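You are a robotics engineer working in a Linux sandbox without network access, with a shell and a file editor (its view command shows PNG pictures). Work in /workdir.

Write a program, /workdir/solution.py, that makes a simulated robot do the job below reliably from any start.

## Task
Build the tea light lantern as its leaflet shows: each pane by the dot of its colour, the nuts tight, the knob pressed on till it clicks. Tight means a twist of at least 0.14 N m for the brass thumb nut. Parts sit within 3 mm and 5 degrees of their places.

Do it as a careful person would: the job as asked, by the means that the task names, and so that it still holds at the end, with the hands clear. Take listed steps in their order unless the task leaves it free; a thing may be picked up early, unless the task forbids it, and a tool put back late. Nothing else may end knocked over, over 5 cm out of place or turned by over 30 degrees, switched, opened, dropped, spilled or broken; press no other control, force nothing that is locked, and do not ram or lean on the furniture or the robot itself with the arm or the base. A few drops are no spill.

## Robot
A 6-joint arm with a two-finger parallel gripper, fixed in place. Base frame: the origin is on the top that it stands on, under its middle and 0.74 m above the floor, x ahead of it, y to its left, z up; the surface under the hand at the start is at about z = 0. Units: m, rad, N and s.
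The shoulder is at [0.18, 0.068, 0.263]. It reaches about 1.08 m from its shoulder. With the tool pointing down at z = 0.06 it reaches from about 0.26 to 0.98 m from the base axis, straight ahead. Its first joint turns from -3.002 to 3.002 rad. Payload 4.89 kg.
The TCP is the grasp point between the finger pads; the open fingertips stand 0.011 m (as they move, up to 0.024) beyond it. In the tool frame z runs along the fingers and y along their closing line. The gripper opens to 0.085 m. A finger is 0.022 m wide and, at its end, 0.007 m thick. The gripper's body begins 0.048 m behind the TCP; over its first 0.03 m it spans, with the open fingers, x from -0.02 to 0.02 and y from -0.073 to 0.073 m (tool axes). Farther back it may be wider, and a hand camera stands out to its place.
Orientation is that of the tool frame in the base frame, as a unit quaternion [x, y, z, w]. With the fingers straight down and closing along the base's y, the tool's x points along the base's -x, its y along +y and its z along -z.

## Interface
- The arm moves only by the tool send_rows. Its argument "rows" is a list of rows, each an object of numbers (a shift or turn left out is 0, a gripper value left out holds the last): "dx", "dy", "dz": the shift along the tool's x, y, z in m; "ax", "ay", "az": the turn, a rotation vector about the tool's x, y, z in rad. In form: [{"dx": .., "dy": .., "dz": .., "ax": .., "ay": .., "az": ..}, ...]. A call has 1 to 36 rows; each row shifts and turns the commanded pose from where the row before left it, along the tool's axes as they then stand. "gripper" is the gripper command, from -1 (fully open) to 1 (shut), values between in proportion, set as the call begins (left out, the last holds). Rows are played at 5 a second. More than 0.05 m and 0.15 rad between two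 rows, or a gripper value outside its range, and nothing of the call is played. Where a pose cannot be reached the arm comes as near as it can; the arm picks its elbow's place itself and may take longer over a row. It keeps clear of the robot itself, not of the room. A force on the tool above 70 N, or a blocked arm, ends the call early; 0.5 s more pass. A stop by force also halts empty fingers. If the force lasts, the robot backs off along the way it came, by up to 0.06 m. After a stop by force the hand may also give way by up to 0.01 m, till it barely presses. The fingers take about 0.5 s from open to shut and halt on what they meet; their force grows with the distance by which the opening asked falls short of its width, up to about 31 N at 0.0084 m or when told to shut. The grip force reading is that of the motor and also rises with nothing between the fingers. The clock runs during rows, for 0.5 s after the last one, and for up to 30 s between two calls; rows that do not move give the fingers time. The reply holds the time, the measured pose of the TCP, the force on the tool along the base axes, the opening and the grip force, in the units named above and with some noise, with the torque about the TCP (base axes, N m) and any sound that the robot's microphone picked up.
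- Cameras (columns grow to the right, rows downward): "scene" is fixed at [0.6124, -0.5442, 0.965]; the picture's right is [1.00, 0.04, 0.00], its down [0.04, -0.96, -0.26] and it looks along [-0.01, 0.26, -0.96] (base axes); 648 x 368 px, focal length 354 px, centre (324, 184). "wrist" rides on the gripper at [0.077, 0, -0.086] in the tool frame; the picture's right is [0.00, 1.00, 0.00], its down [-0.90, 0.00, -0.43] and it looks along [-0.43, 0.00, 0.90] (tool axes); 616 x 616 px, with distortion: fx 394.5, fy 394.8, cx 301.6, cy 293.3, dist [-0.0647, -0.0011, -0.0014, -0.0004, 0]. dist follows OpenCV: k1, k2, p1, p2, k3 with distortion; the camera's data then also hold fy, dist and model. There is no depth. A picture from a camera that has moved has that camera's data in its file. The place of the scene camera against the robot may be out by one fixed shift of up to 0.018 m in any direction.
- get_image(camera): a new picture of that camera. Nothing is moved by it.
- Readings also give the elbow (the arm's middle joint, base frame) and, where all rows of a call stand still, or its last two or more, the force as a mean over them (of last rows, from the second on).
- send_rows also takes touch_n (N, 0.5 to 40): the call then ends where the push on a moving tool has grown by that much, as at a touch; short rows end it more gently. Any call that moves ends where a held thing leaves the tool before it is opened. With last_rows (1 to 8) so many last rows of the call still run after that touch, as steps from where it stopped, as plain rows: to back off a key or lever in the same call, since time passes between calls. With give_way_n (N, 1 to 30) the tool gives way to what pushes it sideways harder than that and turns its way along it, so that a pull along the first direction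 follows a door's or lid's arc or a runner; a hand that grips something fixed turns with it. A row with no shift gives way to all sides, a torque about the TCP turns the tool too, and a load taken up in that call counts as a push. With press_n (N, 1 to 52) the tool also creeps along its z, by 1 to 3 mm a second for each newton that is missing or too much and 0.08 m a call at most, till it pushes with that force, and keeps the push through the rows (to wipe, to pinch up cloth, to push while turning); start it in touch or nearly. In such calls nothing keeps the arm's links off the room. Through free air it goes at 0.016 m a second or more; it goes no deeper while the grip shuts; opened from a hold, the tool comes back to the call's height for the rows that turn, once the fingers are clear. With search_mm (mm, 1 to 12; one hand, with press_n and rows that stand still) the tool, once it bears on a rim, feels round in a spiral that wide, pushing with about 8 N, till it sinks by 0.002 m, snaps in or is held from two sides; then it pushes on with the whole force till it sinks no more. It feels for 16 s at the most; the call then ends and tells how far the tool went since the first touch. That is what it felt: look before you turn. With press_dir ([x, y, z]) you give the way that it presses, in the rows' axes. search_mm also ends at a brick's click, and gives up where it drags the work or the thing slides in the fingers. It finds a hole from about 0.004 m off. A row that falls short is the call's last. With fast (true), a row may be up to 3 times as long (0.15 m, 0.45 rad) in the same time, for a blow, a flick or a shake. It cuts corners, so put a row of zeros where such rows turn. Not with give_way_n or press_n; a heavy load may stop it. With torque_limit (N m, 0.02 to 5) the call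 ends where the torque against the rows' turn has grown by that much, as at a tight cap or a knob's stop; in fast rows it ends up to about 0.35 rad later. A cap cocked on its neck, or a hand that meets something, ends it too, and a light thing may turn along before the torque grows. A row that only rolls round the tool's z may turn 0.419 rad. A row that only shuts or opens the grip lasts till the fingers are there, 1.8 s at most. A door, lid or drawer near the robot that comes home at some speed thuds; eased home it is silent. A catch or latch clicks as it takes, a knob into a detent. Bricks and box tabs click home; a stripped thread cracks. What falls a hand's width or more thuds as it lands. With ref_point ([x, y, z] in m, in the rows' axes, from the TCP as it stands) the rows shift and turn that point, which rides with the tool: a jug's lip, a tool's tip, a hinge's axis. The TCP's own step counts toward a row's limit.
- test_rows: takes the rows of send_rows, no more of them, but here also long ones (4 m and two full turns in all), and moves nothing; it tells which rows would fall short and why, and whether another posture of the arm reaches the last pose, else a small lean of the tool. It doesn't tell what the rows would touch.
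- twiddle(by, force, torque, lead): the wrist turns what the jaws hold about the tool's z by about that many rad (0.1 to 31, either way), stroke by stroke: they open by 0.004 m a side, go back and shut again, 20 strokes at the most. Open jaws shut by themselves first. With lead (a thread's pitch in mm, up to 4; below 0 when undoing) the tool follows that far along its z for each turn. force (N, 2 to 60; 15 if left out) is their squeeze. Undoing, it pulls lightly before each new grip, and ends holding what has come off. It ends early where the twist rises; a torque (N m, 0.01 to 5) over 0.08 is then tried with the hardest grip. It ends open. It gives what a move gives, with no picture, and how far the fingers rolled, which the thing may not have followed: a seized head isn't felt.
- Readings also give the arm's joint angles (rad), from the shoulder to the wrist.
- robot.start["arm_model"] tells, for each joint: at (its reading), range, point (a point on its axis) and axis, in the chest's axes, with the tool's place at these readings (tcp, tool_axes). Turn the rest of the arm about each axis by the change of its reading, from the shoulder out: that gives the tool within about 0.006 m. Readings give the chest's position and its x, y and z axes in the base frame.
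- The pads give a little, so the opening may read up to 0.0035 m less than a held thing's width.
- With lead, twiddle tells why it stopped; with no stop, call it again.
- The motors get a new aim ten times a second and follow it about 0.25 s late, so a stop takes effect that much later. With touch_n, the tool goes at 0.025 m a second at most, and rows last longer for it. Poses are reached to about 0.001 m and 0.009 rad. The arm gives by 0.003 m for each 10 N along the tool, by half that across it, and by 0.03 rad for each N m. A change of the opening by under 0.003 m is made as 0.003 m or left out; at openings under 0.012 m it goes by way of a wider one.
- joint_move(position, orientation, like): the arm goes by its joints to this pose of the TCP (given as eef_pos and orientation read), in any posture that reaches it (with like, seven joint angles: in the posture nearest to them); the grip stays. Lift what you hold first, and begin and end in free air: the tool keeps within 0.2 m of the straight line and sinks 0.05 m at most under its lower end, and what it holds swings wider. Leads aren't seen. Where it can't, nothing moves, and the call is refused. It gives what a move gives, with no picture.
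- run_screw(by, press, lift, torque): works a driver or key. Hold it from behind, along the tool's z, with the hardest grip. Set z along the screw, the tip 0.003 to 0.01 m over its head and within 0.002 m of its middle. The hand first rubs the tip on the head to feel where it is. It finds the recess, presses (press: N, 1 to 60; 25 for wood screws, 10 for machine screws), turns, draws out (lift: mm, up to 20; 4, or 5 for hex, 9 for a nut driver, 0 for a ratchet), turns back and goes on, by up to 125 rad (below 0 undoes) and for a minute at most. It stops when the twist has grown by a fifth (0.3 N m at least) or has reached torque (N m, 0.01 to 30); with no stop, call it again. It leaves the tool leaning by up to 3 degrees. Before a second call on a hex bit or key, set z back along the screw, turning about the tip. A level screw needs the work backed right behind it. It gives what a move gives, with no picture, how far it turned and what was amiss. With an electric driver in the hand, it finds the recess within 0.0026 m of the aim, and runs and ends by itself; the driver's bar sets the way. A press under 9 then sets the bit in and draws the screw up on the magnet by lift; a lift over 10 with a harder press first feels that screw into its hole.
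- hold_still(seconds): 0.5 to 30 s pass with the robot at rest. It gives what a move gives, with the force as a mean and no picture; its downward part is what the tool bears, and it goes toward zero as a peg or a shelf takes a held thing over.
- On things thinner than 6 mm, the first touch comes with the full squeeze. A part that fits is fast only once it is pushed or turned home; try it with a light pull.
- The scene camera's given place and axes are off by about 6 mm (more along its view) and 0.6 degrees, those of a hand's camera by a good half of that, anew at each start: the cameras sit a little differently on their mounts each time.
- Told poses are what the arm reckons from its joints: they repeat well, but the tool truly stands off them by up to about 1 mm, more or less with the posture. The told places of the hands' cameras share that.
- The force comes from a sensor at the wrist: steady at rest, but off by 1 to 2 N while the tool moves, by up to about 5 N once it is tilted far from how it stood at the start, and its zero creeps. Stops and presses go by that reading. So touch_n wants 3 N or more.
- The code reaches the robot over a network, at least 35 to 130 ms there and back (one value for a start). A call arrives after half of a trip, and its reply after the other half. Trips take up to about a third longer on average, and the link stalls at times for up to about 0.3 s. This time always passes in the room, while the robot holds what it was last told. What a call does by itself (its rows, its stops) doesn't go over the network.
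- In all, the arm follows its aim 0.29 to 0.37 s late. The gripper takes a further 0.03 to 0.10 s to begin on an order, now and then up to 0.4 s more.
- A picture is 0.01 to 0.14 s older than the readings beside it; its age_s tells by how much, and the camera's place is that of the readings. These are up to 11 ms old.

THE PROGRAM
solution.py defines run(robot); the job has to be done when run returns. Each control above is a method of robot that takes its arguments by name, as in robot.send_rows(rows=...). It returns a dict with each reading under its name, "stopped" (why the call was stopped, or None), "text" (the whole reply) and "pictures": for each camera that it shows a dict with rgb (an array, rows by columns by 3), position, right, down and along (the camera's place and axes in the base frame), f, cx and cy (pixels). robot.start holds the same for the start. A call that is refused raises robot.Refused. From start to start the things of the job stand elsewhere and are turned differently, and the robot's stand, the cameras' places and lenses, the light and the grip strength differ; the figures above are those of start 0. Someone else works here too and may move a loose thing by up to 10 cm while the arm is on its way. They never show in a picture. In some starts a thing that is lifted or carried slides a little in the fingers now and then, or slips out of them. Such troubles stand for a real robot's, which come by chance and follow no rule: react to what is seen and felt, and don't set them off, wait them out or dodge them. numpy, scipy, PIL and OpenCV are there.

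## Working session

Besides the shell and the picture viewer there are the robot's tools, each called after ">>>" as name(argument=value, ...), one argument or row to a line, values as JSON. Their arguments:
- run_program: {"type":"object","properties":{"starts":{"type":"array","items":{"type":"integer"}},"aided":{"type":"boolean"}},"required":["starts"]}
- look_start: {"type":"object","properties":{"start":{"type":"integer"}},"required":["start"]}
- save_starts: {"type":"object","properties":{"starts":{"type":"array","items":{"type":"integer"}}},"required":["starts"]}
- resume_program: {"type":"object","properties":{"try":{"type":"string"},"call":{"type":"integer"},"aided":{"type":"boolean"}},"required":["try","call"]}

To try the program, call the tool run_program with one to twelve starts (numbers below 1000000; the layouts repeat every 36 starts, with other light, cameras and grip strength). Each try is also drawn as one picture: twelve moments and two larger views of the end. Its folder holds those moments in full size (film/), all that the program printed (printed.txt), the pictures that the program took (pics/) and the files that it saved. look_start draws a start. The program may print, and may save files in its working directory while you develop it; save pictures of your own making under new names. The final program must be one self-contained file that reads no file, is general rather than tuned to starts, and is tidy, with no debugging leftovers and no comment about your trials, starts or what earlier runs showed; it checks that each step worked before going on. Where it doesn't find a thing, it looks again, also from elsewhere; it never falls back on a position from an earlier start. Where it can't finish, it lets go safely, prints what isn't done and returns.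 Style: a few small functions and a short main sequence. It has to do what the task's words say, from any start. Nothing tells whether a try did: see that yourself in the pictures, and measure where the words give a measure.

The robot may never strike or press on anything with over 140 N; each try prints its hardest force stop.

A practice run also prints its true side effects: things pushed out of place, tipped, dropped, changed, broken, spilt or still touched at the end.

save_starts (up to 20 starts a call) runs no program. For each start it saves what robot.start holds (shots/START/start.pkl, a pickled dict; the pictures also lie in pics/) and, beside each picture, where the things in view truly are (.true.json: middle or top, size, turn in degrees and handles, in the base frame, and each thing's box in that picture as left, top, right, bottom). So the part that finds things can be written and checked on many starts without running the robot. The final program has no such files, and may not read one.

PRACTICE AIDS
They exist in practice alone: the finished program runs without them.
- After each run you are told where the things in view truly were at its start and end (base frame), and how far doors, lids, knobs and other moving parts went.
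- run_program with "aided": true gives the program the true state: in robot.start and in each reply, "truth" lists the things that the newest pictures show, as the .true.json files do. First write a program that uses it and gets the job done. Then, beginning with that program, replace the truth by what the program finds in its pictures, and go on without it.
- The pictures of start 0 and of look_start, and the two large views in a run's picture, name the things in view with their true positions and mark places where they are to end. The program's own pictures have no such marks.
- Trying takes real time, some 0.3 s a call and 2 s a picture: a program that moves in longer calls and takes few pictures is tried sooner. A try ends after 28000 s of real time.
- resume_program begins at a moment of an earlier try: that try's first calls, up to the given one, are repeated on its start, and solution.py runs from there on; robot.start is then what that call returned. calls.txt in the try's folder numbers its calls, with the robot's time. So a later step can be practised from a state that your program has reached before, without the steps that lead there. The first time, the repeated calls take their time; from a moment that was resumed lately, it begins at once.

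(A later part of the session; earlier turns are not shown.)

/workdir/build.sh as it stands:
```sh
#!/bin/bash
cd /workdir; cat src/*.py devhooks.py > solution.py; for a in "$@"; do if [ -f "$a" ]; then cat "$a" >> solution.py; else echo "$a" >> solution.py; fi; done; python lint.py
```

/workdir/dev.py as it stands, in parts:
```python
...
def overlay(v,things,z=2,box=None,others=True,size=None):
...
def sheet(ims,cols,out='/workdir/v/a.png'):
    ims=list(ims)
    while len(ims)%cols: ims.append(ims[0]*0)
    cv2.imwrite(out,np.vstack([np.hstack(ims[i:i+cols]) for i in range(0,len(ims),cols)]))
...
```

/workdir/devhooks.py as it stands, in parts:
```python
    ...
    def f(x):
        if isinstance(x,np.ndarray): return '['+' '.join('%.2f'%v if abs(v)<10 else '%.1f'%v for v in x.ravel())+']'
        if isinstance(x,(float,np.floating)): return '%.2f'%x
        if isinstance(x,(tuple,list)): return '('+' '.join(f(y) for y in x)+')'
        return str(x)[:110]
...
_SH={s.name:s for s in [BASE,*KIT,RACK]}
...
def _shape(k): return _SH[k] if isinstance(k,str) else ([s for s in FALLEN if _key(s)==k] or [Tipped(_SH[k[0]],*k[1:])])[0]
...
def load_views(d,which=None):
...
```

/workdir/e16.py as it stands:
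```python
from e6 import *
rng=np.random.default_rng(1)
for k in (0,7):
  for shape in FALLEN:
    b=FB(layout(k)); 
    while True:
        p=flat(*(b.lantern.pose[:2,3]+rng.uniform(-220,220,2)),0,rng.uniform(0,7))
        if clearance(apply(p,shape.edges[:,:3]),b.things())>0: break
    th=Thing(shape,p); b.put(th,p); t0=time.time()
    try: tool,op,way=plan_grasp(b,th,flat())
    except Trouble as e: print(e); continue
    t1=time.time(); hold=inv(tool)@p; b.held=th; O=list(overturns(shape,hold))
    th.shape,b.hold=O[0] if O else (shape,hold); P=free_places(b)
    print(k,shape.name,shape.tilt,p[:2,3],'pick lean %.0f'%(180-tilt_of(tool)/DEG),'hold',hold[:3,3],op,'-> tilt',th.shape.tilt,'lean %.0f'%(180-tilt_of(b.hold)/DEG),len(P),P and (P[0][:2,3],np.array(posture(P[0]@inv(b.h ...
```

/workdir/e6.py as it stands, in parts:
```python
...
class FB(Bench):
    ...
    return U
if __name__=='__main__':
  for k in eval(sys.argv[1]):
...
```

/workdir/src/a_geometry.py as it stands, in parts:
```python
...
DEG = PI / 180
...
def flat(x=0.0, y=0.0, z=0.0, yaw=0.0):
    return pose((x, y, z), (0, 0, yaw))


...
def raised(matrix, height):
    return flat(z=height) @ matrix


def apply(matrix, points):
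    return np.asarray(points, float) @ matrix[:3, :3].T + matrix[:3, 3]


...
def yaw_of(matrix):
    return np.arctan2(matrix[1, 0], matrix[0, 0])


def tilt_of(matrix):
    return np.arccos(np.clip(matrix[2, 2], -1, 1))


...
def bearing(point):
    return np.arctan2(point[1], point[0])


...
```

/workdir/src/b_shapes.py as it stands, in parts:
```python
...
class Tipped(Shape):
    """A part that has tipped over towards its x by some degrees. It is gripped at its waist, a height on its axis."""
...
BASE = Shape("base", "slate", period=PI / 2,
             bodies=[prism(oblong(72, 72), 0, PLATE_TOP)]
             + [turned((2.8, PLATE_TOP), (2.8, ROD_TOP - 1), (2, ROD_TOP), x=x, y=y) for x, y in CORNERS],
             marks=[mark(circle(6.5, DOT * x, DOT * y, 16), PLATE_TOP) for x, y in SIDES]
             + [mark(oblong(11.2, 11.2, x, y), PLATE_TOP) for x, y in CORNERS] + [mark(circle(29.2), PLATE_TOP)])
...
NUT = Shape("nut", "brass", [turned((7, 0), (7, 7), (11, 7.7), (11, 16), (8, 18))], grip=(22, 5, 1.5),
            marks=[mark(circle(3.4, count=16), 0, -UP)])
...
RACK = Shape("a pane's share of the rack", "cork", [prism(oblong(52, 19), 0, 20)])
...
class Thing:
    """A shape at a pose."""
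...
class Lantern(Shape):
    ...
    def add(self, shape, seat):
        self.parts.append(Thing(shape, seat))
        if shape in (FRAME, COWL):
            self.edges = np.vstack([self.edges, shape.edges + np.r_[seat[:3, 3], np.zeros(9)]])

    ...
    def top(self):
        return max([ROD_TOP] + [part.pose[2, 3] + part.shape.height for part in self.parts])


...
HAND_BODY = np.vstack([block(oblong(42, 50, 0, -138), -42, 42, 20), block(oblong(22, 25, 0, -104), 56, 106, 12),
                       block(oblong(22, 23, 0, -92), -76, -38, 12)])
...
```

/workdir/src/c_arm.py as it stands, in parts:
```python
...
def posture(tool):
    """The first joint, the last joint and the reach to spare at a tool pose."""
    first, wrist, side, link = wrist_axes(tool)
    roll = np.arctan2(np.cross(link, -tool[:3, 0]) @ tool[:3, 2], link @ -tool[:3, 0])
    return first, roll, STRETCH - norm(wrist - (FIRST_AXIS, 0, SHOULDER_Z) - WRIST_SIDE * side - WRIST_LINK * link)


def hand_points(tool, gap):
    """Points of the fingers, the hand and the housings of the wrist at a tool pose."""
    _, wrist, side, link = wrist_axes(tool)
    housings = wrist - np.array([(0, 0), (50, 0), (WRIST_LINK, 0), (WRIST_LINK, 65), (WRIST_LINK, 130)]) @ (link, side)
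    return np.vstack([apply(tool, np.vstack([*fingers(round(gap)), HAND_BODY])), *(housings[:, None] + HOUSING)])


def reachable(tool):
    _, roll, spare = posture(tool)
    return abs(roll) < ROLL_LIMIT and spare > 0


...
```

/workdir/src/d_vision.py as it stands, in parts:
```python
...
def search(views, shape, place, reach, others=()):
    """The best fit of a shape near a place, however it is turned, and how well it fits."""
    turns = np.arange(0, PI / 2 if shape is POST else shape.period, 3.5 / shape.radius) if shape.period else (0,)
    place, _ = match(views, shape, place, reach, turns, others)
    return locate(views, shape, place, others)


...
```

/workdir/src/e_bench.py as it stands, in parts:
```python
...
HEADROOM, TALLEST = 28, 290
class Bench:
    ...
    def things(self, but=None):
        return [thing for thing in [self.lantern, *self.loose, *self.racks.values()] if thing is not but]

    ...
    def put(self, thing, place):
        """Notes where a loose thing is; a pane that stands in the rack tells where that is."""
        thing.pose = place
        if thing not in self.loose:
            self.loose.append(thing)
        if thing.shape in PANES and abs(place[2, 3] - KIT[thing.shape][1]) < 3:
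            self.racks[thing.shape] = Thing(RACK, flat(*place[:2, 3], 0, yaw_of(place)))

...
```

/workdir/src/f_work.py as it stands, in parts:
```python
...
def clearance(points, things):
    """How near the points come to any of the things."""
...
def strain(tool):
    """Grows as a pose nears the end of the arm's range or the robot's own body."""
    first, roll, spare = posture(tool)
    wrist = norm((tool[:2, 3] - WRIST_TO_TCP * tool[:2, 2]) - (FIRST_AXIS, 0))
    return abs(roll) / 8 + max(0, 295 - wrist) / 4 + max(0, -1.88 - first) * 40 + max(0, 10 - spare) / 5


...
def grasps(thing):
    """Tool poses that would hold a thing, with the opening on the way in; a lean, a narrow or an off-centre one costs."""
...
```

```bash
cd /workdir && ./build.sh "DEV_BY=20" && timeout 500 python e16.py 2>&1 | cut -c1-200
```

```text
unused ['DEV_RESUME']
0 post 90 [ 614.2 -110.8] pick lean 48 hold [12.88  0.   52.77] 38 -> tilt 0 lean 42 12 (array([ 485.54, -416.95]), array([ -1.13,  -0.32, 487.06])) 2 2s
0 nut 70 [ 753.19 -348.95] pick lean 36 hold [ 4.68  0.   30.44] 40 -> tilt 0 lean 34 12 (array([ 330.85, -361.43]), array([ -1.59,   1.6 , 557.79])) 1 4s
0 nut 90 [ 401.13 -197.45] pick lean 12 hold [ 3.54 -0.   31.4 ] 31 -> tilt 90 lean 12 12 (array([ 432.14, -472.08]), array([ -1.1 ,  -0.27, 261.9 ])) 1 2s
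0 nut 180 [ 478.52 -413.58] pick lean 48 hold [-9.53  0.   27.87] 40 -> tilt 90 lean 42 12 (array([ 320.13, -447.23]), array([ -1.5 ,  -0.43, 553.42])) 7 3s
0 knob 73 [ 812.13 -210.09] pick lean 30 hold [-3.96  0.   30.86] 42 -> tilt 0 lean 43 12 (array([ 320.13, -447.23]), array([ -1.5 ,  -0.42, 549.34])) 1 3s
0 knob 80 [ 510.83 -458.31] pick lean 0 hold [ 0.   -0.   31.28] 42 -> tilt 80 lean 0 12 (array([ 384.16, -473.84]), array([ -1.21,   1.25, 353.63])) 1 3s
0 knob 87 [ 616.07 -478.02] pick lean 48 hold [-7.19 -0.   30.47] 42 -> tilt 0 lean 39 12 (array([ 421.94, -520.44]), array([ -1.28,  -0.31, 428.92])) 1 3s
0 knob 180 [ 730.74 -259.28] pick lean 48 hold [-9.53  0.   27.87] 42 -> tilt 90 lean 42 12 (array([ 320.13, -447.23]), array([ -1.5 ,  -0.43, 550.64])) 6 2s
7 post 90 [ 464.42 -344.42] pick lean 42 hold [-5.22  0.   40.62] 38 -> tilt 0 lean 48 12 (array([ 474.92, -332.94]), array([ -1.26,   0.73, 331.36])) 3 2s
7 nut 70 [ 474.43 -294.82] pick lean 12 hold [-1.51  0.   31.11] 40 -> tilt 15 lean 43 12 (array([ 259.49, -379.82]), array([ -1.17,   0.45, 578.82])) 1 4s
7 nut 90 [ 707.89 -462.56] pick lean 24 hold [ 7.21  0.   27.9 ] 31 -> tilt 15 lean 51 12 (array([ 336.66, -267.51]), array([ -1.78,   1.08, 629.17])) 1 4s
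7 nut 180 [ 512.09 -216.36] pick lean 54 hold [-10.47   0.    27.28] 40 -> tilt 90 lean 36 12 (array([ 259.49, -379.82]), array([ -1.2 ,   0.46, 587.48])) 5 4s
7 knob 73 [ 793.32 -492.69] pick lean 0 hold [ 0.    0.   31.92] 42 -> tilt 73 lean 0 12 (array([ 297.69, -267.18]), array([ -1.23,   0.29, 580.2 ])) 1 3s
7 knob 80 [ 531.18 -541.12] pick lean 36 hold [-4.68  0.   30.44] 42 -> tilt 0 lean 44 12 (array([ 259.49, -379.82]), array([ -1.16,   0.45, 579.97])) 1 4s
7 knob 87 [ 825.96 -191.32] pick lean 30 hold [ 3.72  0.   30.45] 42 -> tilt 5 lean 52 12 (array([ 360.15, -286.17]), array([ -1.7 ,   1.19, 605.45])) 1 4s
7 knob 180 [ 567.58 -573.88] pick lean 48 hold [-9.53  0.   27.87] 42 -> tilt 90 lean 42 12 (array([ 361.03, -528.45]), array([ -1.4 ,  -0.33, 459.15])) 6 3s
```

>>> run_program(
  starts=[2,15,33,3,11,4,5,8],
  aided=true,
)

```text
start 2: the program ran to its end; ended at 1510 s after 747 calls; force stops 0; side effects: none; picture: runs/024_start2/film.png
truly, at the start (base frame, m): slate lantern base middle [0.536, -0.245, 0.056], turned -62.0 degrees; cork coaster middle [0.363, -0.054, 0.007], turned -99.0 degrees; tea light holder middle [0.217, -0.093, 0.007], turned -139.0 degrees; white tea light middle [0.634, -0.097, 0.014], turned -34.0 degrees; grooved post middle [0.427, -0.382, 0.039], turned -165.0 degrees; grooved post middle [0.274, -0.166, 0.039], turned 93.0 degrees; grooved post middle [0.308, -0.097, 0.039], turned 130.0 degrees; grooved post middle [0.538, -0.077, 0.039], turned -16.0 degrees; red pane middle [0.783, -0.397, 0.042], turned -35.0 degrees; yellow pane middle [0.735, -0.465, 0.042], turned -35.0 degrees; green pane middle [0.807, -0.364, 0.042], turned -35.0 degrees; blue pane middle [0.758, -0.433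, 0.042], turned -35.0 degrees; top frame middle [0.476, 0.023, 0.017], turned -52.0 degrees; copper vent cowl middle [0.69, -0.172, 0.025], turned -118.0 degrees; brass thumb nut middle [0.683, -0.505, 0.009], turned 154.0 degrees; brass thumb nut middle [0.647, -0.341, 0.009], turned 45.0 degrees
truly, at the end (base frame, m): slate lantern base middle [0.533, -0.243, 0.056], turned -63.0 degrees; grooved post middle [0.555, -0.179, 0.056], turned 28.0 degrees; grooved post middle [0.512, -0.308, 0.056], turned -155.0 degrees; grooved post middle [0.469, -0.222, 0.056], turned 116.0 degrees; red pane middle [0.49, -0.265, 0.057], turned -64.0 degrees; blue pane middle [0.511, -0.201, 0.057], turned 27.0 degrees; top frame middle [0.534, -0.243, 0.1], turned -64.0 degrees; copper vent cowl middle [0.534, -0.244, 0.123], turned -137.0 degrees; brass thumb nut middle [0.598, -0.265, 0.114], turned -150.0 degrees; brass thumb nut middle [0.555, -0.179, 0.114], turned -14.0 degrees; brass thumb nut middle [0.469, -0.222, 0.114], turned -105.0 degrees; brass thumb nut middle [0.512, -0.308, 0.114], turned 54.0 degrees; wooden knob middle [0.534, -0.244, 0.153], turned -176.0 degrees; lantern leaflet middle [0.784, -0.029, 0.133], turned -45.0 degrees; frame rest middle [0.476, 0.023, 0.006], turned -52.0 degrees; pane rack middle [0.77, -0.416, 0.01], turned -35.0 degrees
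The lantern is built.

start 15: the program ran to its end; ended at 1345 s after 649 calls; force stops 0; side effects: none; picture: runs/024_start15/film.png
truly, at the start (base frame, m): slate lantern base middle [0.771, -0.32, 0.056], turned 39.0 degrees; cork coaster middle [0.596, -0.46, 0.007], turned -16.0 degrees; tea light holder middle [0.602, -0.273, 0.007], turned -83.0 degrees; white tea light middle [0.637, -0.176, 0.014], turned 35.0 degrees; grooved post middle [0.398, -0.276, 0.039], turned 44.0 degrees; grooved post middle [0.397, -0.095, 0.039], turned -91.0 degrees; grooved post middle [0.564, -0.131, 0.039], turned 130.0 degrees; grooved post middle [0.45, -0.284, 0.039], turned 157.0 degrees; red pane middle [0.987, -0.41, 0.042], turned -54.0 degrees; yellow pane middle [0.919, -0.459, 0.042], turned -54.0 degrees; green pane middle [1.019, -0.387, 0.042], turned -54.0 degrees; blue pane middle [0.951, -0.436, 0.042], turned -54.0 degrees; top frame middle [0.602, -0.026, 0.017], turned -42.0 degrees; copper vent cowl middle [0.528, -0.378, 0.025], turned -156.0 degrees; brass thumb nut middle [0.674, -0.496, 0.009], turned -143.0 degrees; brass thumb nut middle [0.754, -0.501, 0.009], turned 103.0 degrees
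truly, at the end (base frame, m): slate lantern base middle [0.768, -0.319, 0.056], turned 38.0 degrees; cork coaster middle [0.769, -0.319, 0.023], turned -27.0 degrees; tea light holder middle [0.768, -0.319, 0.032], turned -90.0 degrees; white tea light middle [0.769, -0.319, 0.042], turned 13.0 degrees; grooved post middle [0.836, -0.328, 0.056], turned -52.0 degrees; red pane middle [0.798, -0.358, 0.057], turned 38.0 degrees; yellow pane middle [0.807, -0.29, 0.057], turned -52.0 degrees; top frame middle [0.769, -0.32, 0.1], turned -52.0 degrees; copper vent cowl middle [0.528, -0.378, 0.025], turned -156.0 degrees; brass thumb nut middle [0.776, -0.252, 0.114], turned -168.0 degrees; brass thumb nut middle [0.76, -0.387, 0.114], turned 63.0 degrees; brass thumb nut middle [0.701, -0.311, 0.114], turned -179.0 degrees; brass thumb nut middle [0.864, -0.394, 0.009], turned 38.0 degrees; wooden knob middle [0.913, -0.296, 0.013], turned 60.0 degrees; lantern leaflet middle [0.925, -0.1, 0.133], turned -45.0 degrees; pane rack middle [0.969, -0.423, 0.01], turned -54.0 degrees
Not done: the nut is out of reach, so the lantern has only 15 of its parts.

start 33: the program crashed; ended at 617 s after 446 calls; force stops 0; side effects: none; picture: runs/024_start33/film.png
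truly, at the start (base frame, m): slate lantern base middle [0.626, -0.487, 0.056], turned -30.0 degrees; cork coaster middle [0.396, -0.372, 0.007], turned 62.0 degrees; tea light holder middle [0.636, -0.295, 0.007], turned -31.0 degrees; white tea light middle [0.717, -0.186, 0.014], turned 62.0 degrees; grooved post middle [0.666, -0.36, 0.039], turned -29.0 degrees; grooved post middle [0.544, -0.051, 0.039], turned -54.0 degrees; grooved post middle [0.495, -0.103, 0.039], turned -7.0 degrees; grooved post middle [0.497, -0.305, 0.039], turned -72.0 degrees; red pane middle [1.001, -0.473, 0.042], turned -42.0 degrees; yellow pane middle [0.945, -0.536, 0.042], turned -42.0 degrees; green pane middle [1.028, -0.444, 0.042], turned -42.0 degrees; blue pane middle [0.972, -0.506, 0.042], turned -42.0 degrees; top frame middle [0.648, -0.098, 0.017], turned -43.0 degrees; copper vent cowl middle [0.803, -0.223, 0.025], turned -48.0 degrees; brass thumb nut middle [0.761, -0.605, 0.009], turned -27.0 degrees; brass thumb nut middle [0.819, -0.328, 0.009], turned -60.0 degrees
truly, at the end (base frame, m): slate lantern base middle [0.626, -0.487, 0.056], turned -30.0 degrees; cork coaster middle [0.626, -0.487, 0.023], turned 97.0 degrees; tea light holder middle [0.625, -0.487, 0.032], turned -31.0 degrees; white tea light middle [0.625, -0.487, 0.042], turned 32.0 degrees; grooved post middle [0.692, -0.469, 0.056], turned -29.0 degrees; grooved post middle [0.56, -0.504, 0.056], turned 150.0 degrees; grooved post middle [0.644, -0.553, 0.056], turned -121.0 degrees; grooved post middle [0.608, -0.422, 0.056], turned 61.0 degrees; red pane middle [0.603, -0.529, 0.057], turned -30.0 degrees; yellow pane middle [0.669, -0.511, 0.057], turned -120.0 degrees; green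 pane middle [1.028, -0.442, 0.042], turned -42.0 degrees; blue pane middle [0.972, -0.506, 0.042], turned -42.0 degrees; top frame middle [0.648, -0.098, 0.017], turned -43.0 degrees; copper vent cowl middle [0.803, -0.223, 0.025], turned -48.0 degrees; brass thumb nut middle [0.761, -0.605, 0.009], turned -27.0 degrees; brass thumb nut middle [0.819, -0.328, 0.009], turned -60.0 degrees
dev stop: no green pane was found

start 3: the program ran to its end; ended at 1596 s after 766 calls; force stops 0; side effects: none; picture: runs/024_start3/film.png
truly, at the start (base frame, m): slate lantern base middle [0.562, -0.272, 0.056], turned 134.0 degrees; cork coaster middle [0.44, -0.34, 0.007], turned 53.0 degrees; tea light holder middle [0.356, -0.095, 0.007], turned -164.0 degrees; white tea light middle [0.476, -0.124, 0.014], turned 46.0 degrees; grooved post middle [0.318, -0.255, 0.039], turned 157.0 degrees; grooved post middle [0.255, -0.214, 0.039], turned -143.0 degrees; grooved post middle [0.397, -0.142, 0.039], turned -155.0 degrees; grooved post middle [0.528, -0.029, 0.039], turned -130.0 degrees; red pane middle [0.695, -0.472, 0.042], turned -54.0 degrees; yellow pane middle [0.627, -0.522, 0.042], turned -54.0 degrees; green pane middle [0.727, -0.449, 0.042], turned -54.0 degrees; blue pane middle [0.66, -0.498, 0.042], turned -54.0 degrees; top frame middle [0.454, 0.026, 0.017], turned -45.0 degrees; copper vent cowl middle [0.614, -0.127, 0.025], turned -29.0 degrees; brass thumb nut middle [0.544, -0.414, 0.009], turned 62.0 degrees; brass thumb nut middle [0.614, -0.383, 0.009], turned -53.0 degrees
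truly, at the end (base frame, m): slate lantern base middle [0.559, -0.27, 0.056], turned 134.0 degrees; grooved post middle [0.491, -0.268, 0.056], turned 134.0 degrees; grooved post middle [0.56, -0.202, 0.056], turned 43.0 degrees; top frame middle [0.559, -0.27, 0.1], turned -47.0 degrees; copper vent cowl middle [0.558, -0.27, 0.123], turned -76.0 degrees; brass thumb nut middle [0.56, -0.202, 0.114], turned 49.0 degrees; brass thumb nut middle [0.557, -0.338, 0.114], turned -101.0 degrees; brass thumb nut middle [0.491, -0.268, 0.114], turned 40.0 degrees; brass thumb nut middle [0.627, -0.271, 0.114], turned -33.0 degrees; wooden knob middle [0.558, -0.27, 0.153], turned 128.0 degrees; pane rack middle [0.677, -0.486, 0.01], turned -54.0 degrees; lantern leaflet middle [0.748, -0.002, 0.133], turned -42.0 degrees
The lantern is built.

start 11: the program ran to its end; ended at 1740 s after 858 calls; force stops 0; side effects: none; picture: runs/024_start11/film.png
truly, at the start (base frame, m): slate lantern base middle [0.7, -0.396, 0.056], turned -45.0 degrees; cork coaster middle [0.513, -0.44, 0.007], turned -57.0 degrees; tea light holder middle [0.558, -0.515, 0.007], turned 161.0 degrees; white tea light middle [0.665, -0.222, 0.014], turned -1.0 degrees; grooved post middle [0.522, -0.073, 0.039], turned -28.0 degrees; grooved post middle [0.448, -0.331, 0.039], turned -16.0 degrees; grooved post middle [0.542, -0.244, 0.039], turned -36.0 degrees; grooved post middle [0.731, -0.177, 0.039], turned 6.0 degrees; red pane middle [0.931, -0.528, 0.042], turned -37.0 degrees; yellow pane middle [0.88, -0.594, 0.042], turned -37.0 degrees; green pane middle [0.955, -0.496, 0.042], turned -37.0 degrees; blue pane middle [0.904, -0.563, 0.042], turned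 -37.0 degrees; top frame middle [0.603, -0.132, 0.017], turned -46.0 degrees; copper vent cowl middle [0.754, -0.261, 0.025], turned -34.0 degrees; brass thumb nut middle [0.757, -0.588, 0.009], turned 49.0 degrees; brass thumb nut middle [0.839, -0.483, 0.009], turned -56.0 degrees
truly, at the end (base frame, m): slate lantern base middle [0.699, -0.394, 0.056], turned -45.0 degrees; top frame middle [0.7, -0.394, 0.1], turned -45.0 degrees; copper vent cowl middle [0.7, -0.393, 0.123], turned -79.0 degrees; brass thumb nut middle [0.699, -0.461, 0.114], turned 33.0 degrees; brass thumb nut middle [0.631, -0.393, 0.114], turned -8.0 degrees; brass thumb nut middle [0.767, -0.394, 0.114], turned 83.0 degrees; brass thumb nut middle [0.7, -0.326, 0.114], turned 42.0 degrees; wooden knob middle [0.7, -0.393, 0.153], turned -91.0 degrees; lantern leaflet middle [0.923, -0.17, 0.133], turned -42.0 degrees; pane rack middle [0.918, -0.545, 0.01], turned -37.0 degrees; frame rest middle [0.604, -0.131, 0.006], turned -47.0 degrees
The lantern is built.

start 4: the program ran to its end; ended at 1502 s after 703 calls; force stops 0; side effects: none; picture: runs/024_start4/film.png
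truly, at the start (base frame, m): slate lantern base middle [0.583, -0.227, 0.056], turned -129.0 degrees; cork coaster middle [0.356, -0.161, 0.007], turned 16.0 degrees; tea light holder middle [0.258, -0.02, 0.007], turned -135.0 degrees; white tea light middle [0.618, -0.088, 0.014], turned 51.0 degrees; grooved post middle [0.403, 0.099, 0.039], turned 56.0 degrees; grooved post middle [0.484, -0.159, 0.039], turned -154.0 degrees; grooved post middle [0.323, 0.003, 0.039], turned -176.0 degrees; grooved post middle [0.322, -0.283, 0.039], turned -107.0 degrees; red pane middle [0.717, -0.493, 0.042], turned -50.0 degrees; yellow pane middle [0.653, -0.546, 0.042], turned -50.0 degrees; green pane middle [0.748, -0.467, 0.042], turned -50.0 degrees; blue pane middle [0.684, -0.521, 0.042], turned -50.0 degrees; top frame middle [0.465, 0.015, 0.017], turned -44.0 degrees; copper vent cowl middle [0.439, -0.401, 0.025], turned -179.0 degrees; brass thumb nut middle [0.619, -0.407, 0.009], turned 14.0 degrees; brass thumb nut middle [0.557, -0.37, 0.009], turned -24.0 degrees
truly, at the end (base frame, m): slate lantern base middle [0.576, -0.226, 0.056], turned -127.0 degrees; grooved post middle [0.585, -0.293, 0.056], turned -126.0 degrees; grooved post middle [0.509, -0.236, 0.056], turned 142.0 degrees; top frame middle [0.576, -0.227, 0.1], turned -37.0 degrees; copper vent cowl middle [0.576, -0.227, 0.123], turned -157.0 degrees; brass thumb nut middle [0.585, -0.294, 0.114], turned 2.0 degrees; brass thumb nut middle [0.567, -0.159, 0.114], turned -93.0 degrees; brass thumb nut middle [0.644, -0.217, 0.114], turned -69.0 degrees; brass thumb nut middle [0.509, -0.235, 0.114], turned 48.0 degrees; wooden knob middle [0.576, -0.227, 0.153], turned 166.0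 degrees; lantern leaflet middle [0.763, -0.016, 0.133], turned -46.0 degrees; frame rest middle [0.465, 0.015, 0.006], turned -44.0 degrees; pane rack middle [0.7, -0.507, 0.01], turned -50.0 degrees
The lantern is built.

start 5: the program ran to its end; ended at 1633 s after 765 calls; force stops 0; side effects: none; picture: runs/024_start5/film.png
truly, at the start (base frame, m): slate lantern base middle [0.215, -0.563, 0.056], turned -91.0 degrees; cork coaster middle [0.244, -0.327, 0.007], turned 174.0 degrees; tea light holder middle [0.057, -0.535, 0.007], turned -62.0 degrees; white tea light middle [0.34, -0.481, 0.014], turned 41.0 degrees; grooved post middle [0.203, -0.395, 0.039], turned -130.0 degrees; grooved post middle [0.107, -0.317, 0.039], turned 86.0 degrees; grooved post middle [0.125, -0.411, 0.039], turned 93.0 degrees; grooved post middle [0.249, -0.214, 0.039], turned -54.0 degrees; red pane middle [0.285, -0.843, 0.042], turned -101.0 degrees; yellow pane middle [0.203, -0.828, 0.042], turned -101.0 degrees; green pane middle [0.324, -0.851, 0.042], turned -101.0 degrees; blue pane middle [0.242, -0.835, 0.042], turned -101.0 degrees; top frame middle [0.357, -0.341, 0.017], turned -86.0 degrees; copper vent cowl middle [0.371, -0.571, 0.025], turned -104.0 degrees; brass thumb nut middle [-0.008, -0.671, 0.009], turned 141.0 degrees; brass thumb nut middle [0.193, -0.683, 0.009], turned -105.0 degrees
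truly, at the end (base frame, m): slate lantern base middle [0.214, -0.56, 0.056], turned -91.0 degrees; grooved post middle [0.167, -0.512, 0.056], turned 88.0 degrees; grooved post middle [0.261, -0.609, 0.056], turned -91.0 degrees; grooved post middle [0.165, -0.608, 0.056], turned -180.0 degrees; red pane middle [0.166, -0.56, 0.057], turned -91.0 degrees; top frame middle [0.213, -0.561, 0.1], turned -91.0 degrees; copper vent cowl middle [0.214, -0.561, 0.123], turned -136.0 degrees; brass thumb nut middle [0.167, -0.512, 0.114], turned 141.0 degrees; brass thumb nut middle [0.263, -0.513, 0.114], turned -152.0 degrees; brass thumb nut middle [0.261, -0.609, 0.114], turned 157.0 degrees; brass thumb nut middle [0.165, -0.608, 0.114], turned -17.0 degrees; wooden knob middle [0.214, -0.561, 0.153], turned -23.0 degrees; lantern leaflet middle [0.539, -0.588, 0.133], turned -89.0 degrees; frame rest middle [0.357, -0.341, 0.006], turned -86.0 degrees; pane rack middle [0.263, -0.839, 0.01], turned -101.0 degrees
The lantern is built.

start 8: the program ran to its end; ended at 1528 s after 680 calls; force stops 0; side effects: none; picture: runs/024_start8/film.png
truly, at the start (base frame, m): slate lantern base middle [0.629, -0.255, 0.056], turned -45.0 degrees; cork coaster middle [0.377, -0.299, 0.007], turned -100.0 degrees; tea light holder middle [0.583, -0.439, 0.007], turned -97.0 degrees; white tea light middle [0.618, -0.065, 0.014], turned -121.0 degrees; grooved post middle [0.561, -0.126, 0.039], turned -30.0 degrees; grooved post middle [0.524, -0.099, 0.039], turned 99.0 degrees; grooved post middle [0.468, -0.061, 0.039], turned -103.0 degrees; grooved post middle [0.403, -0.162, 0.039], turned 153.0 degrees; red pane middle [0.85, -0.418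, 0.042], turned -51.0 degrees; yellow pane middle [0.785, -0.47, 0.042], turned -51.0 degrees; green pane middle [0.882, -0.393, 0.042], turned -51.0 degrees; blue pane middle [0.816, -0.445, 0.042], turned -51.0 degrees; top frame middle [0.525, 0.037, 0.017], turned -50.0 degrees; copper vent cowl middle [0.715, -0.148, 0.025], turned -38.0 degrees; brass thumb nut middle [0.687, -0.414, 0.009], turned 131.0 degrees; brass thumb nut middle [0.732, -0.371, 0.009], turned 102.0 degrees
truly, at the end (base frame, m): slate lantern base middle [0.627, -0.253, 0.056], turned -44.0 degrees; grooved post middle [0.626, -0.185, 0.056], turned 48.0 degrees; grooved post middle [0.559, -0.254, 0.056], turned 133.0 degrees; grooved post middle [0.627, -0.321, 0.056], turned -133.0 degrees; red pane middle [0.593, -0.288, 0.057], turned -44.0 degrees; blue pane middle [0.592, -0.221, 0.057], turned 46.0 degrees; top frame middle [0.626, -0.253, 0.1], turned -44.0 degrees; copper vent cowl middle [0.627, -0.253, 0.123], turned -38.0 degrees; brass thumb nut middle [0.694, -0.253, 0.114], turned 53.0 degrees; brass thumb nut middle [0.627, -0.321, 0.114], turned 93.0 degrees; brass thumb nut middle [0.559, -0.254, 0.114], turned -117.0 degrees; brass thumb nut middle [0.626, -0.185, 0.114], turned 126.0 degrees; wooden knob middle [0.627, -0.253, 0.153], turned -53.0 degrees; lantern leaflet middle [0.808, 0.018, 0.133], turned -43.0 degrees; pane rack middle [0.832, -0.432, 0.01], turned -51.0 degrees; frame rest middle [0.524, 0.037, 0.006], turned -50.0 degrees
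The lantern is built.
```

```bash
cd /workdir; for s in 2 15 33 3 11 4 5 8; do echo "== $s $(tail -1 runs/024_start$s/log.txt | cut -c1-80)"; grep -E "TROUBLE|SLIP|SLID|squared|left False|touch down" runs/024_start$s/log.txt | cut -c1-120 | head -14; done; grep -h " top " runs/024_*/log.txt | awk '{printf "%s ",$3}'; echo; grep -h "twiddle" runs/024_start2/log.txt | cut -c1-170
```

```text
== 2 1507 CHECKPOINT 18 real 1962.00 cpu 57.86 MB 298
 147 touch down holder 0 [227.8 -291.5 0.00] lean 54.16
== 15 1340 TROUBLE the nut is out of reach
  66 TROUBLE the coaster has gone from its place
 389 touch down red pane 0 [584.5 -485.7 0.00] lean 30.34
 412   squared up [-1.42 0.00 64.5] 0.03 1
 527 touch down green pane 0 [554.4 -519.9 0.00] lean 36.04
 550   squared up [-0.92 0.00 64.3] 0.03 1
 606 touch down blue pane 0 [584.4 -485.9 0.00] lean 24.36
 628   squared up [0.45 -0.00 64.5] 0.03 1
1265 TROUBLE the nut is out of reach
1278 TROUBLE the nut is out of reach
1290 TROUBLE the nut is out of reach
1303 TROUBLE the nut is out of reach
1315 TROUBLE the nut is out of reach
1328 TROUBLE the nut is out of reach
1340 TROUBLE the nut is out of reach
== 33  617 TROUBLE no green pane was found
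 392 touch down red pane 0 [529.1 -237.5 0.00] lean 36.03
 414   squared up [-0.36 0.00 65.1] 0.03 1
 470 touch down yellow pane 0 [529.1 -237.5 0.00] lean 29.95
 492   squared up [-0.60 0.00 65.2] 0.02 1
 551 touch down green pane 0 [529.1 -237.6 0.00] lean 42.20
 553 SLIP green pane at [-33.2 14.1 134.8] 0.00 0.00 19.90
 553 TROUBLE the green pane slipped out of the fingers
 617 TROUBLE no green pane was found
== 3 1594 CHECKPOINT 18 real 2049.73 cpu 59.54 MB 266
 786 TROUBLE the fingers met something beside the nut
 814 touch down nut 0 [468.0 -436.6 0.00] lean 5.78
 848 SLIP nut at [10.6 10.5 150.7] 17.00 16.70 0.00
 848 TROUBLE the nut slipped out of the fingers
 890 touch down nut 0 [424.1 -395.6 0.00] lean 6.04
1293 touch down nut 0 [440.5 -464.3 0.00] lean 46.00
== 11 1738 CHECKPOINT 18 real 2205.76 cpu 79.58 MB 269
 348 touch down red pane 0 [391.3 -467.9 0.00] lean 24.09
 367   squared up [0.81 0.00 65.5] 0.03 1
 422 touch down yellow pane 0 [391.2 -468.0 0.00] lean 24.23
 442   squared up [0.33 0.00 65.5] 0.03 1
 497 touch down green pane 0 [371.8 -445.1 0.00] lean 29.85
 518   squared up [-0.01 0.00 64.9] 0.03 1
 572 touch down blue pane 0 [391.2 -468.1 0.00] lean 23.83
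 593   squared up [1.01 0.00 65.3] 0.03 1
 684 SLIP nut at [-7.22 16.3 139.9] 17.00 16.80 0.20
 684 TROUBLE the nut slipped out of the fingers
 915 touch down nut 0 [429.6 -514.2 0.00] lean 6.01
1133 touch down nut 0 [531.2 -299.9 0.00] lean 6.06
1351 touch down nut 90 [410.6 -491.0 0.00] lean 42.08
1398 TROUBLE the nut has gone from its place
== 4 1500 CHECKPOINT 18 real 1989.22 cpu 61.55 MB 269
 111 touch down holder 0 [302.8 -212.6 0.00] lean 35.89
 266   SLID
1427 TROUBLE the knob has gone from its place
== 5 1631 CHECKPOINT 18 real 2095.84 cpu 71.18 MB 268
 833 touch down nut 0 [41.7 -668.7 0.00] lean 5.98
 836 SLIP nut at [-105.8 10.0 151.6] 17.00 16.00 0.00
 836 TROUBLE the nut slipped out of the fingers
1267 touch down nut 90 [43.3 -668.6 0.00] lean 48.17
1320 touch down nut 0 [2.95 -640.0 0.00] lean 53.96
== 8 1525 CHECKPOINT 18 real 2006.11 cpu 47.68 MB 268
 270   SLID
 582 SLIP frame at [78.6 -218.3 129.3] 25.00 25.50 0.00
 582 TROUBLE the frame slipped out of the fingers
 664 touch down nut 0 [519.1 -374.3 0.00] lean 5.96
0.28 0.28 0.58 0.38 -0.58 0.02 0.02 -0.08 -0.37 -0.57 -0.57 -0.57 0.45 0.25 0.45 0.05 0.04 -0.06 0.06 0.06 0.16 0.16 0.03 0.23 0.23 0.43 -0.18 -0.08 -0.08 -0.38 
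 773   twiddle 18.68 107.42 None 
 842   twiddle 37.53 104.62 None 
 861   twiddle 37.68 104.24 the twist at the wrist rose to the torque asked for 
 962   twiddle 18.15 106.35 None 
1021   twiddle 33.86 103.35 None 
1054   twiddle 37.86 102.67 the twist at the wrist rose to the torque asked for 
1144   twiddle 17.98 106.40 None 
1215   twiddle 36.83 101.90 None 
1236   twiddle 37.89 101.50 the twist at the wrist rose to the torque asked for 
1334   twiddle 18.68 106.95 None 
1403   twiddle 37.53 102.64 None 
1422   twiddle 38.03 102.77 the twist at the wrist rose to the torque asked for 
```

```bash
cd /workdir && grep -A14 "grasp green" runs/024_start33/log.txt | cut -c1-220; tail -12 runs/024_start33/log.txt | cut -c1-200; echo; grep -B3 -A12 "coaster has gone" runs/024_start15/log.txt | cut -c1-200; grep -B3 -A8 "knob has gone" runs/024_start4/log.txt | cut -c1-200;  grep -B5 -A3 "nut has gone" runs/024_start11/log.txt | cut -c1-200; grep -B5 -A3 "met something" runs/024_start3/log.txt | cut -c1-200
```

```text
 528 grasp green pane 0 [1006.3 -423.4 68.2] posture [-0.52 0.17 9.78] lean 42.00 way 3 opening 21 hold x 19.28
 536   see green pane [0.57 4.72 0.08] [4.15 -0.01 0.26] 0.70 0.65
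 549   closed 3 0.00 2.90 18.40
 549   hold moved [0.00 -0.32 -0.00] [-0.07 0.00 0.08] 0.37
 551 touch down green pane 0 [529.1 -237.6 0.00] lean 42.20
 553     stop [972.1 -410.4 203.4] gap 0.00 stopped in row 5: the held thing left the tool; the commanded pose is now the measured one 
 553 SLIP green pane at [-33.2 14.1 134.8] 0.00 0.00 19.90
 553 TROUBLE the green pane slipped out of the fingers
 553 topped in row 5: the held thing left the tool; the commanded pose is now the measured one
 562   see blue pane [-0.20 0.96 0.08] [0.48 0.01 -0.07] 0.63 1.00
 562   see nut [-0.24 -0.44 0.00] [0.00 0.00 0.00] 0.62 1.00
 562   see nut [-0.31 -0.08 0.00] [0.00 0.00 0.00] 0.62 1.00
 562 candidates green pane t0 [1025. -446.    6.] 0.68; green pane t0 [1013. -444.   20.] 0.34;
 562     no view of [1027.4 -443.3 41.9] 220 -2.01
 566     no view of [1027.4 -443.3 41.9] 220 0.79
 553 TROUBLE the green pane slipped out of the fingers
 553 topped in row 5: the held thing left the tool; the commanded pose is now the measured one
 562   see blue pane [-0.20 0.96 0.08] [0.48 0.01 -0.07] 0.63 1.00
 562   see nut [-0.24 -0.44 0.00] [0.00 0.00 0.00] 0.62 1.00
 562   see nut [-0.31 -0.08 0.00] [0.00 0.00 0.00] 0.62 1.00
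 562 candidates green pane t0 [1025. -446.    6.] 0.68; green pane t0 [1013. -444.   20.] 0.34;
 562     no view of [1027.4 -443.3 41.9] 220 -2.01
 566     no view of [1027.4 -443.3 41.9] 220 0.79
 583 candidates green pane t0 [1024. -445.    6.] 0.51; green pane t0 [1010. -438.   20.] 0.43;
 601 candidates
 617 candidates green pane t0 [1024. -446.    6.] 0.62; green pane t0 [1022. -445.   20.] 0.45;
 617 TROUBLE no green pane was found

  43 grasp coaster 0 [595.1 -459.6 26.4] posture [-0.90 -0.12 219.5] lean 0.00 way 3 opening 74 hold x 0.00
  58   see coaster [1.15 0.30 0.00] [0.00 0.00 0.00] 0.62 0.92
  66   see coaster [-0.14 5.42 0.00] [0.00 0.00 0.00] -0.00 0.00
  66 TROUBLE the coaster has gone from its place
  74   see cowl [0.32 0.63 0.00] [0.00 0.00 0.00] 0.74 1.00
  74   see nut [0.12 -0.11 0.00] [0.00 0.00 0.00] 0.66 1.00
  74 candidates coaster t0 [ 652. -403.    0.] 0.72; coaster t0 [ 648. -405.   20.] 0.55;
  86 candidates coaster t0 [ 652. -403.    0.] 0.72; coaster t0 [ 654. -402.    6.] 0.50; coaster t0 [ 652. -403.   12.] 0.41; coaster t0 [ 650. -404.   20.] 0.33;
  86 accept coaster 0 [652.0 -403.3 0.00] 0.00 0.72
  86 grasp coaster 0 [652.0 -403.3 26.4] posture [-0.79 -0.00 208.3] lean 0.00 way 3 opening 74 hold x 0.00
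  91   see coaster [0.35 0.21 0.00] [0.00 0.00 0.00] 0.62 0.92
  98   see coaster [-0.04 -0.09 0.00] [0.00 0.00 0.00] 0.41 0.92
 100   closed 56 51.00 56.00 25.20
 100   hold moved [0.04 -0.05 -0.00] [0.06 -0.06 -0.00] 0.44
 102   seat [0.00 0.00 17.0] -44.68
 104     v23 truth-est (tool axes) [0.53 -0.29 -0.21] tilt 0
1413 grasp knob 0 [750.1 -291.8 32.0] posture [-0.58 0.73 174.7] lean 0.00 way 3 opening 42 hold x 0.00
1417   see knob [0.54 1.04 0.00] [0.00 0.00 0.00] 0.44 1.00
1427   see knob [-3.68 -4.93 0.00] [0.00 0.00 0.00] 0.04 0.00
1427 TROUBLE the knob has gone from its place
1434 candidates knob t0 [ 814. -296.    0.] 0.54; knob t0 [ 808. -296.   20.] 0.40; knob t80 [ 815. -297.    0.] 0.40; knob t73 [ 815. -297.    0.] 0.39; knob t180 [ 816. -297.    0.] 0.38; knob t180 
1450 candidates knob t0 [ 814. -296.    0.] 0.53; knob t180 [ 814. -296.    6.] 0.42; knob t0 [ 813. -295.    6.] 0.42; knob t180 [ 814. -296.   12.] 0.38; knob t180 [ 813. -296.    0.] 0.38; knob t0 
1450 accept knob 0 [813.9 -295.6 0.00] 0.00 0.53
1450 grasp knob 0 [813.9 -295.6 32.0] posture [-0.54 -0.02 113.3] lean 0.00 way 3 opening 42 hold x 0.00
1458   see knob [0.50 -0.36 0.00] [0.00 0.00 0.00] 0.38 1.00
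1465   see knob [0.03 0.51 0.00] [0.00 0.00 0.00] 0.46 0.98
1466   closed 24 19.00 23.90 20.70
1466   hold moved [-0.01 -0.47 -0.00] [0.14 -0.08 0.00] 0.41
1384 candidates nut t0 [ 409. -490.    0.] 0.48; nut t90 [ 410. -491.    0.] 0.47; nut t70 [ 409. -488.    0.] 0.37; nut t0 [ 414. -487.    6.] 0.37; nut t90 [ 410. -492.    6.] 0.35; nut t180 [ 411. 
1384 accept nut 0 [409.3 -490.1 0.00] 0.00 0.48
1384 grasp nut 0 [409.3 -490.1 29.0] posture [-1.18 -0.13 325.3] lean 0.00 way 3 opening 40 hold x 0.00
1390   see nut [-0.92 1.14 0.00] [0.00 0.00 0.00] 0.36 0.96
1398   see nut [0.54 -0.92 0.00] [0.00 0.00 0.00] 0.24 0.96
1398 TROUBLE the nut has gone from its place
1406 candidates nut t0 [ 408. -489.    0.] 0.58; nut t0 [ 407. -490.   20.] 0.38; nut t70 [ 411. -488.    0.] 0.38; nut t180 [ 408. -490.   20.] 0.37; nut t70 [ 408. -487.   20.] 0.34; nut t90 [ 410. 
1420 candidates nut t90 [ 410. -491.    0.] 0.46; nut t0 [ 409. -490.    0.] 0.43; nut t70 [ 411. -489.    0.] 0.38; nut t90 [ 413. -489.    6.] 0.37; nut t180 [ 411. -490.    0.] 0.35; nut t70 [ 405.
1420 accept nut 90 [410.2 -491.4 0.00] -49.75 0.46
 774   left True [-1.34 0.65 0.00] 0.52 True
 774 CHECKPOINT 13 real 945.61 cpu 29.10 MB 266
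 774 grasp nut 0 [660.9 -195.8 29.0] posture [-0.53 0.26 294.4] lean 0.00 way 3 opening 31 hold x 0.00
 779   see nut [0.41 -0.18 0.00] [0.00 0.00 0.00] 0.48 1.00
 786     stop [662.1 -196.2 38.1] gap 31.20 stopped in row 6: the force on the tool changed by as much as was asked; the commanded pose now lies on the ro 
 786 TROUBLE the fingers met something beside the nut
 794   see cowl [-0.07 0.13 0.00] [0.00 0.00 0.00] 0.69 0.95
 794   see nut [-0.11 -0.12 0.00] [0.00 0.00 0.00] 0.60 1.00
 794   see nut [0.49 0.19 0.00] [0.00 0.00 0.00] 0.62 1.00
```

```bash
cd /workdir && cat > e19.py <<'E'
from e6 import *
import collections
def state(path):
    d=pickle.load(open(path,'rb')); b=FB([Thing(BASE,d['base'])])
    b.racks={dev._SH[n]:Thing(RACK,p) for n,p in d['racks']}
    for n,p in d['loose']: b.put(Thing(dev._shape(n),p),p)
    for n,p in d['built']: b.lantern.shape.add(dev._SH[n],p)
    return b
if __name__=='__main__':
    b=state(sys.argv[1]); th=[t for t in b.loose if t.shape is NUT][0]; others=b.things(but=th)
    print((inv(b.lantern.pose)@th.pose)[:3,3],[(t.shape.name,(inv(b.lantern.pose)@t.pose)[:2,3]) for t in others])
    res=[]
    for c,(tool,op) in grasps(th):
        if not (reachable(tool) and reachable(raised(tool,b.lantern.shape.top()+HEADROOM))): continue
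        pts=hand_points(tool,op); 
        if pts[:,2].min()<.5: continue
        res.append((min(clearance(pts,others),clearance(apply(tool,HAND_BODY),others)-6),c,op,180-tilt_of(tool)/DEG,bearing((inv(b.lantern.pose)@tool)[:3,1])/DEG,strain(tool),posture(tool)[2]))
    res.sort(reverse=True); print(len(res)); print(np.array(res[:12]))
E
python e19.py runs/024_start15/cp_15.pkl; ls runs/024_start15/film; python - <<'E'
import cv2,glob,numpy as np
fs=sorted(glob.glob('/workdir/runs/024_start15/pics/*wrist.png'),key=lambda f:int(f.split('/')[-1].split('_')[0]))
cv2.imwrite('/workdir/v/a.png',np.hstack([cv2.imread(f) for f in fs[-2:]]))
E
```

```text
[  28.07 -116.65   -0.08] [('lantern', array([0., 0.])), ('cowl', array([-224.37,  105.79])), ('knob', array([127.19, -70.06])), ("a pane's share of the rack", array([ 112.45, -204.63])), ("a pane's share of the rack", array([  33.01, -201.25])), ("a pane's share of the rack", array([ 152.25, -207.  ])), ("a pane's share of the rack", array([  72.86, -203.56]))]
865
[[  0.44   3.51  31.     6.   -53.52   0.15  20.7 ]
 [  0.28  14.8   31.    48.   -83.52   0.19  67.59]
 [  0.18  16.06  31.    54.   -83.52   0.18  67.14]
 [  0.11  13.55  31.    42.    96.48   0.2   66.76]
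 [  0.11  13.55  31.    42.   -83.52   0.19  66.76]
 [ -0.05   8.52  31.    18.   111.48   0.22  28.48]
 [ -0.05   8.52  31.    18.   -68.52   0.17  28.48]
 [ -0.1   12.3   31.    48.   -83.52   0.19  67.04]
 [ -0.17  13.56  31.    54.   -83.52   0.18  66.7 ]
 [ -0.33  13.55  31.    42.   -83.52   0.19  65.38]
 [ -0.33  13.55  31.    42.    96.48   0.2   65.38]
 [ -0.39  14.8   31.    48.   -83.52   0.19  66.45]]
00_0s.png
01_40s.png
02_86s.png
03_140s.png
04_199s.png
05_280s.png
06_390s.png
07_538s.png
08_702s.png
09_978s.png
10_1166s.png
11_1345s.png
```

View /workdir/v/a.png

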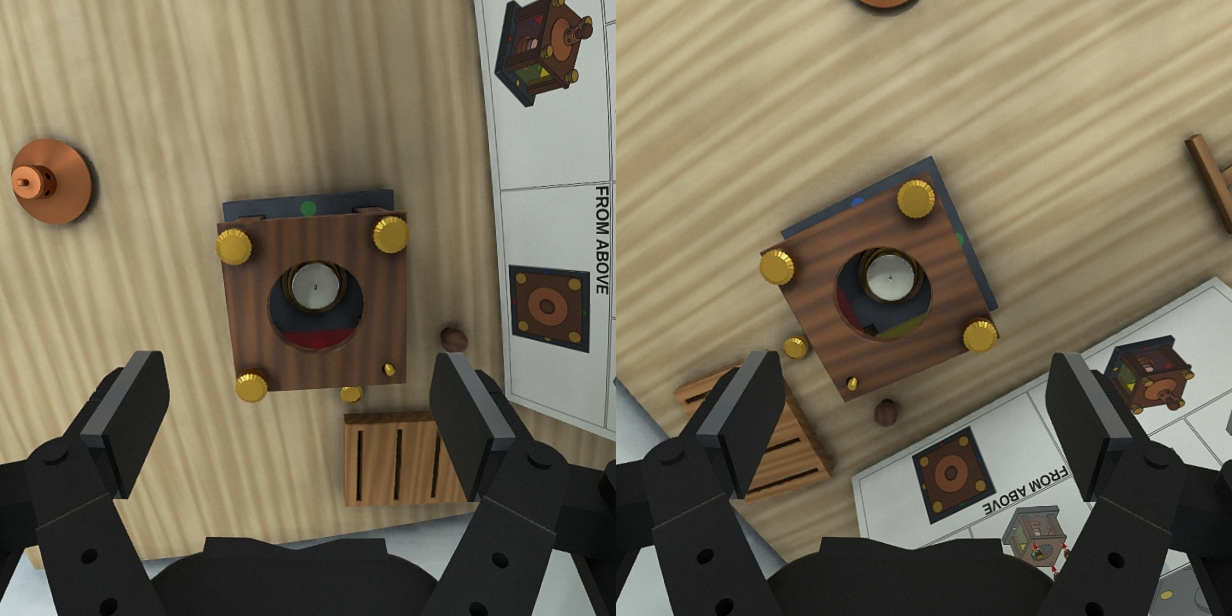

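```bash
cd /workdir && cat > e17.py <<'E'
from dev import *
import dev
dev.note=lambda *a:None
def at(d,t):
    ps=sorted(glob.glob(d+'/view*.pkl'))
    return min(range(len(ps)),key=lambda i:abs(pickle.load(open(ps[i],'rb'))['t']-t))+1
if __name__=='__main__':
  ims=[]
  for d,t,p in (('runs/024_start11',1384,(410,-491)),('runs/024_start5',1300,(43,-668))):
    n=at(d,t); vs=load_views(d,[n-2,n-1,n])
    print([ (x['centre'],x['tilt'],x['foot_top_z']) for x in (lambda tr: tr['things'] if isinstance(tr,dict) else tr)(vs[-1].meta['truth']) if 'nut' in x['name'] and x['centre'][2]<0.05])
    best=[]
    for sh in [NUT]+[Tipped(NUT,a,12,22) for a in (70,80,90,100)]:
        pl,sc=search(vs,sh,flat(*p),12); best.append((sc,sh,pl)); print(sh.tilt,pl[:3,3],yaw_of(pl)/DEG,sc)
    sc,sh,pl=max(best[1:],key=lambda b:b[0])
    for v in vs: ims.append(overlay(v,[Thing(sh,pl)],box=Thing(sh,pl),size=400))
  sheet(ims,3)
E
grep -A12 "touch down nut 90" runs/024_start5/log.txt | cut -c1-200 | grep -E "cand|accept"; python e17.py
```

```text
1302 candidates nut t90 [  41. -669.    0.] 0.58; nut t0 [  45. -673.    0.] 0.39; nut t90 [  42. -668.    6.] 0.39; nut t70 [  43. -672.    0.] 0.36; nut t180 [  42. -672.    0.] 0.31; nut t0 [  45. 
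1302 accept nut 90 [41.3 -669.0 0.00] 92.08 0.58
[]
0 [ 409.3  -490.31    0.  ] 0.0 0.44941609918691094
70 [ 410.47 -488.74    0.  ] 62.52658426121815 0.3889003741228948
80 [ 411.21 -492.88    0.  ] -50.28622391350646 0.35598988986888574
90 [ 410.06 -491.39    0.  ] -50.4510539632189 0.45896585460426287
100 [ 409.11 -490.18    0.  ] -50.59371438834538 0.3568708446280476
[([0.042, -0.672, 0.011], 90, [-0.003, 0.024])]
0 [  45.05 -673.82    0.  ] 0.0 0.4323973658147999
70 [  44.69 -673.      0.  ] 95.65950791167097 0.37079291970977235
80 [  41.37 -666.95    0.  ] 92.5665523369315 0.32983959428448584
90 [  41.33 -669.12    0.  ] 92.73947696325271 0.5050609546748145
100 [  41.63 -670.32    0.  ] 93.59250768579577 0.38319002460733226
```

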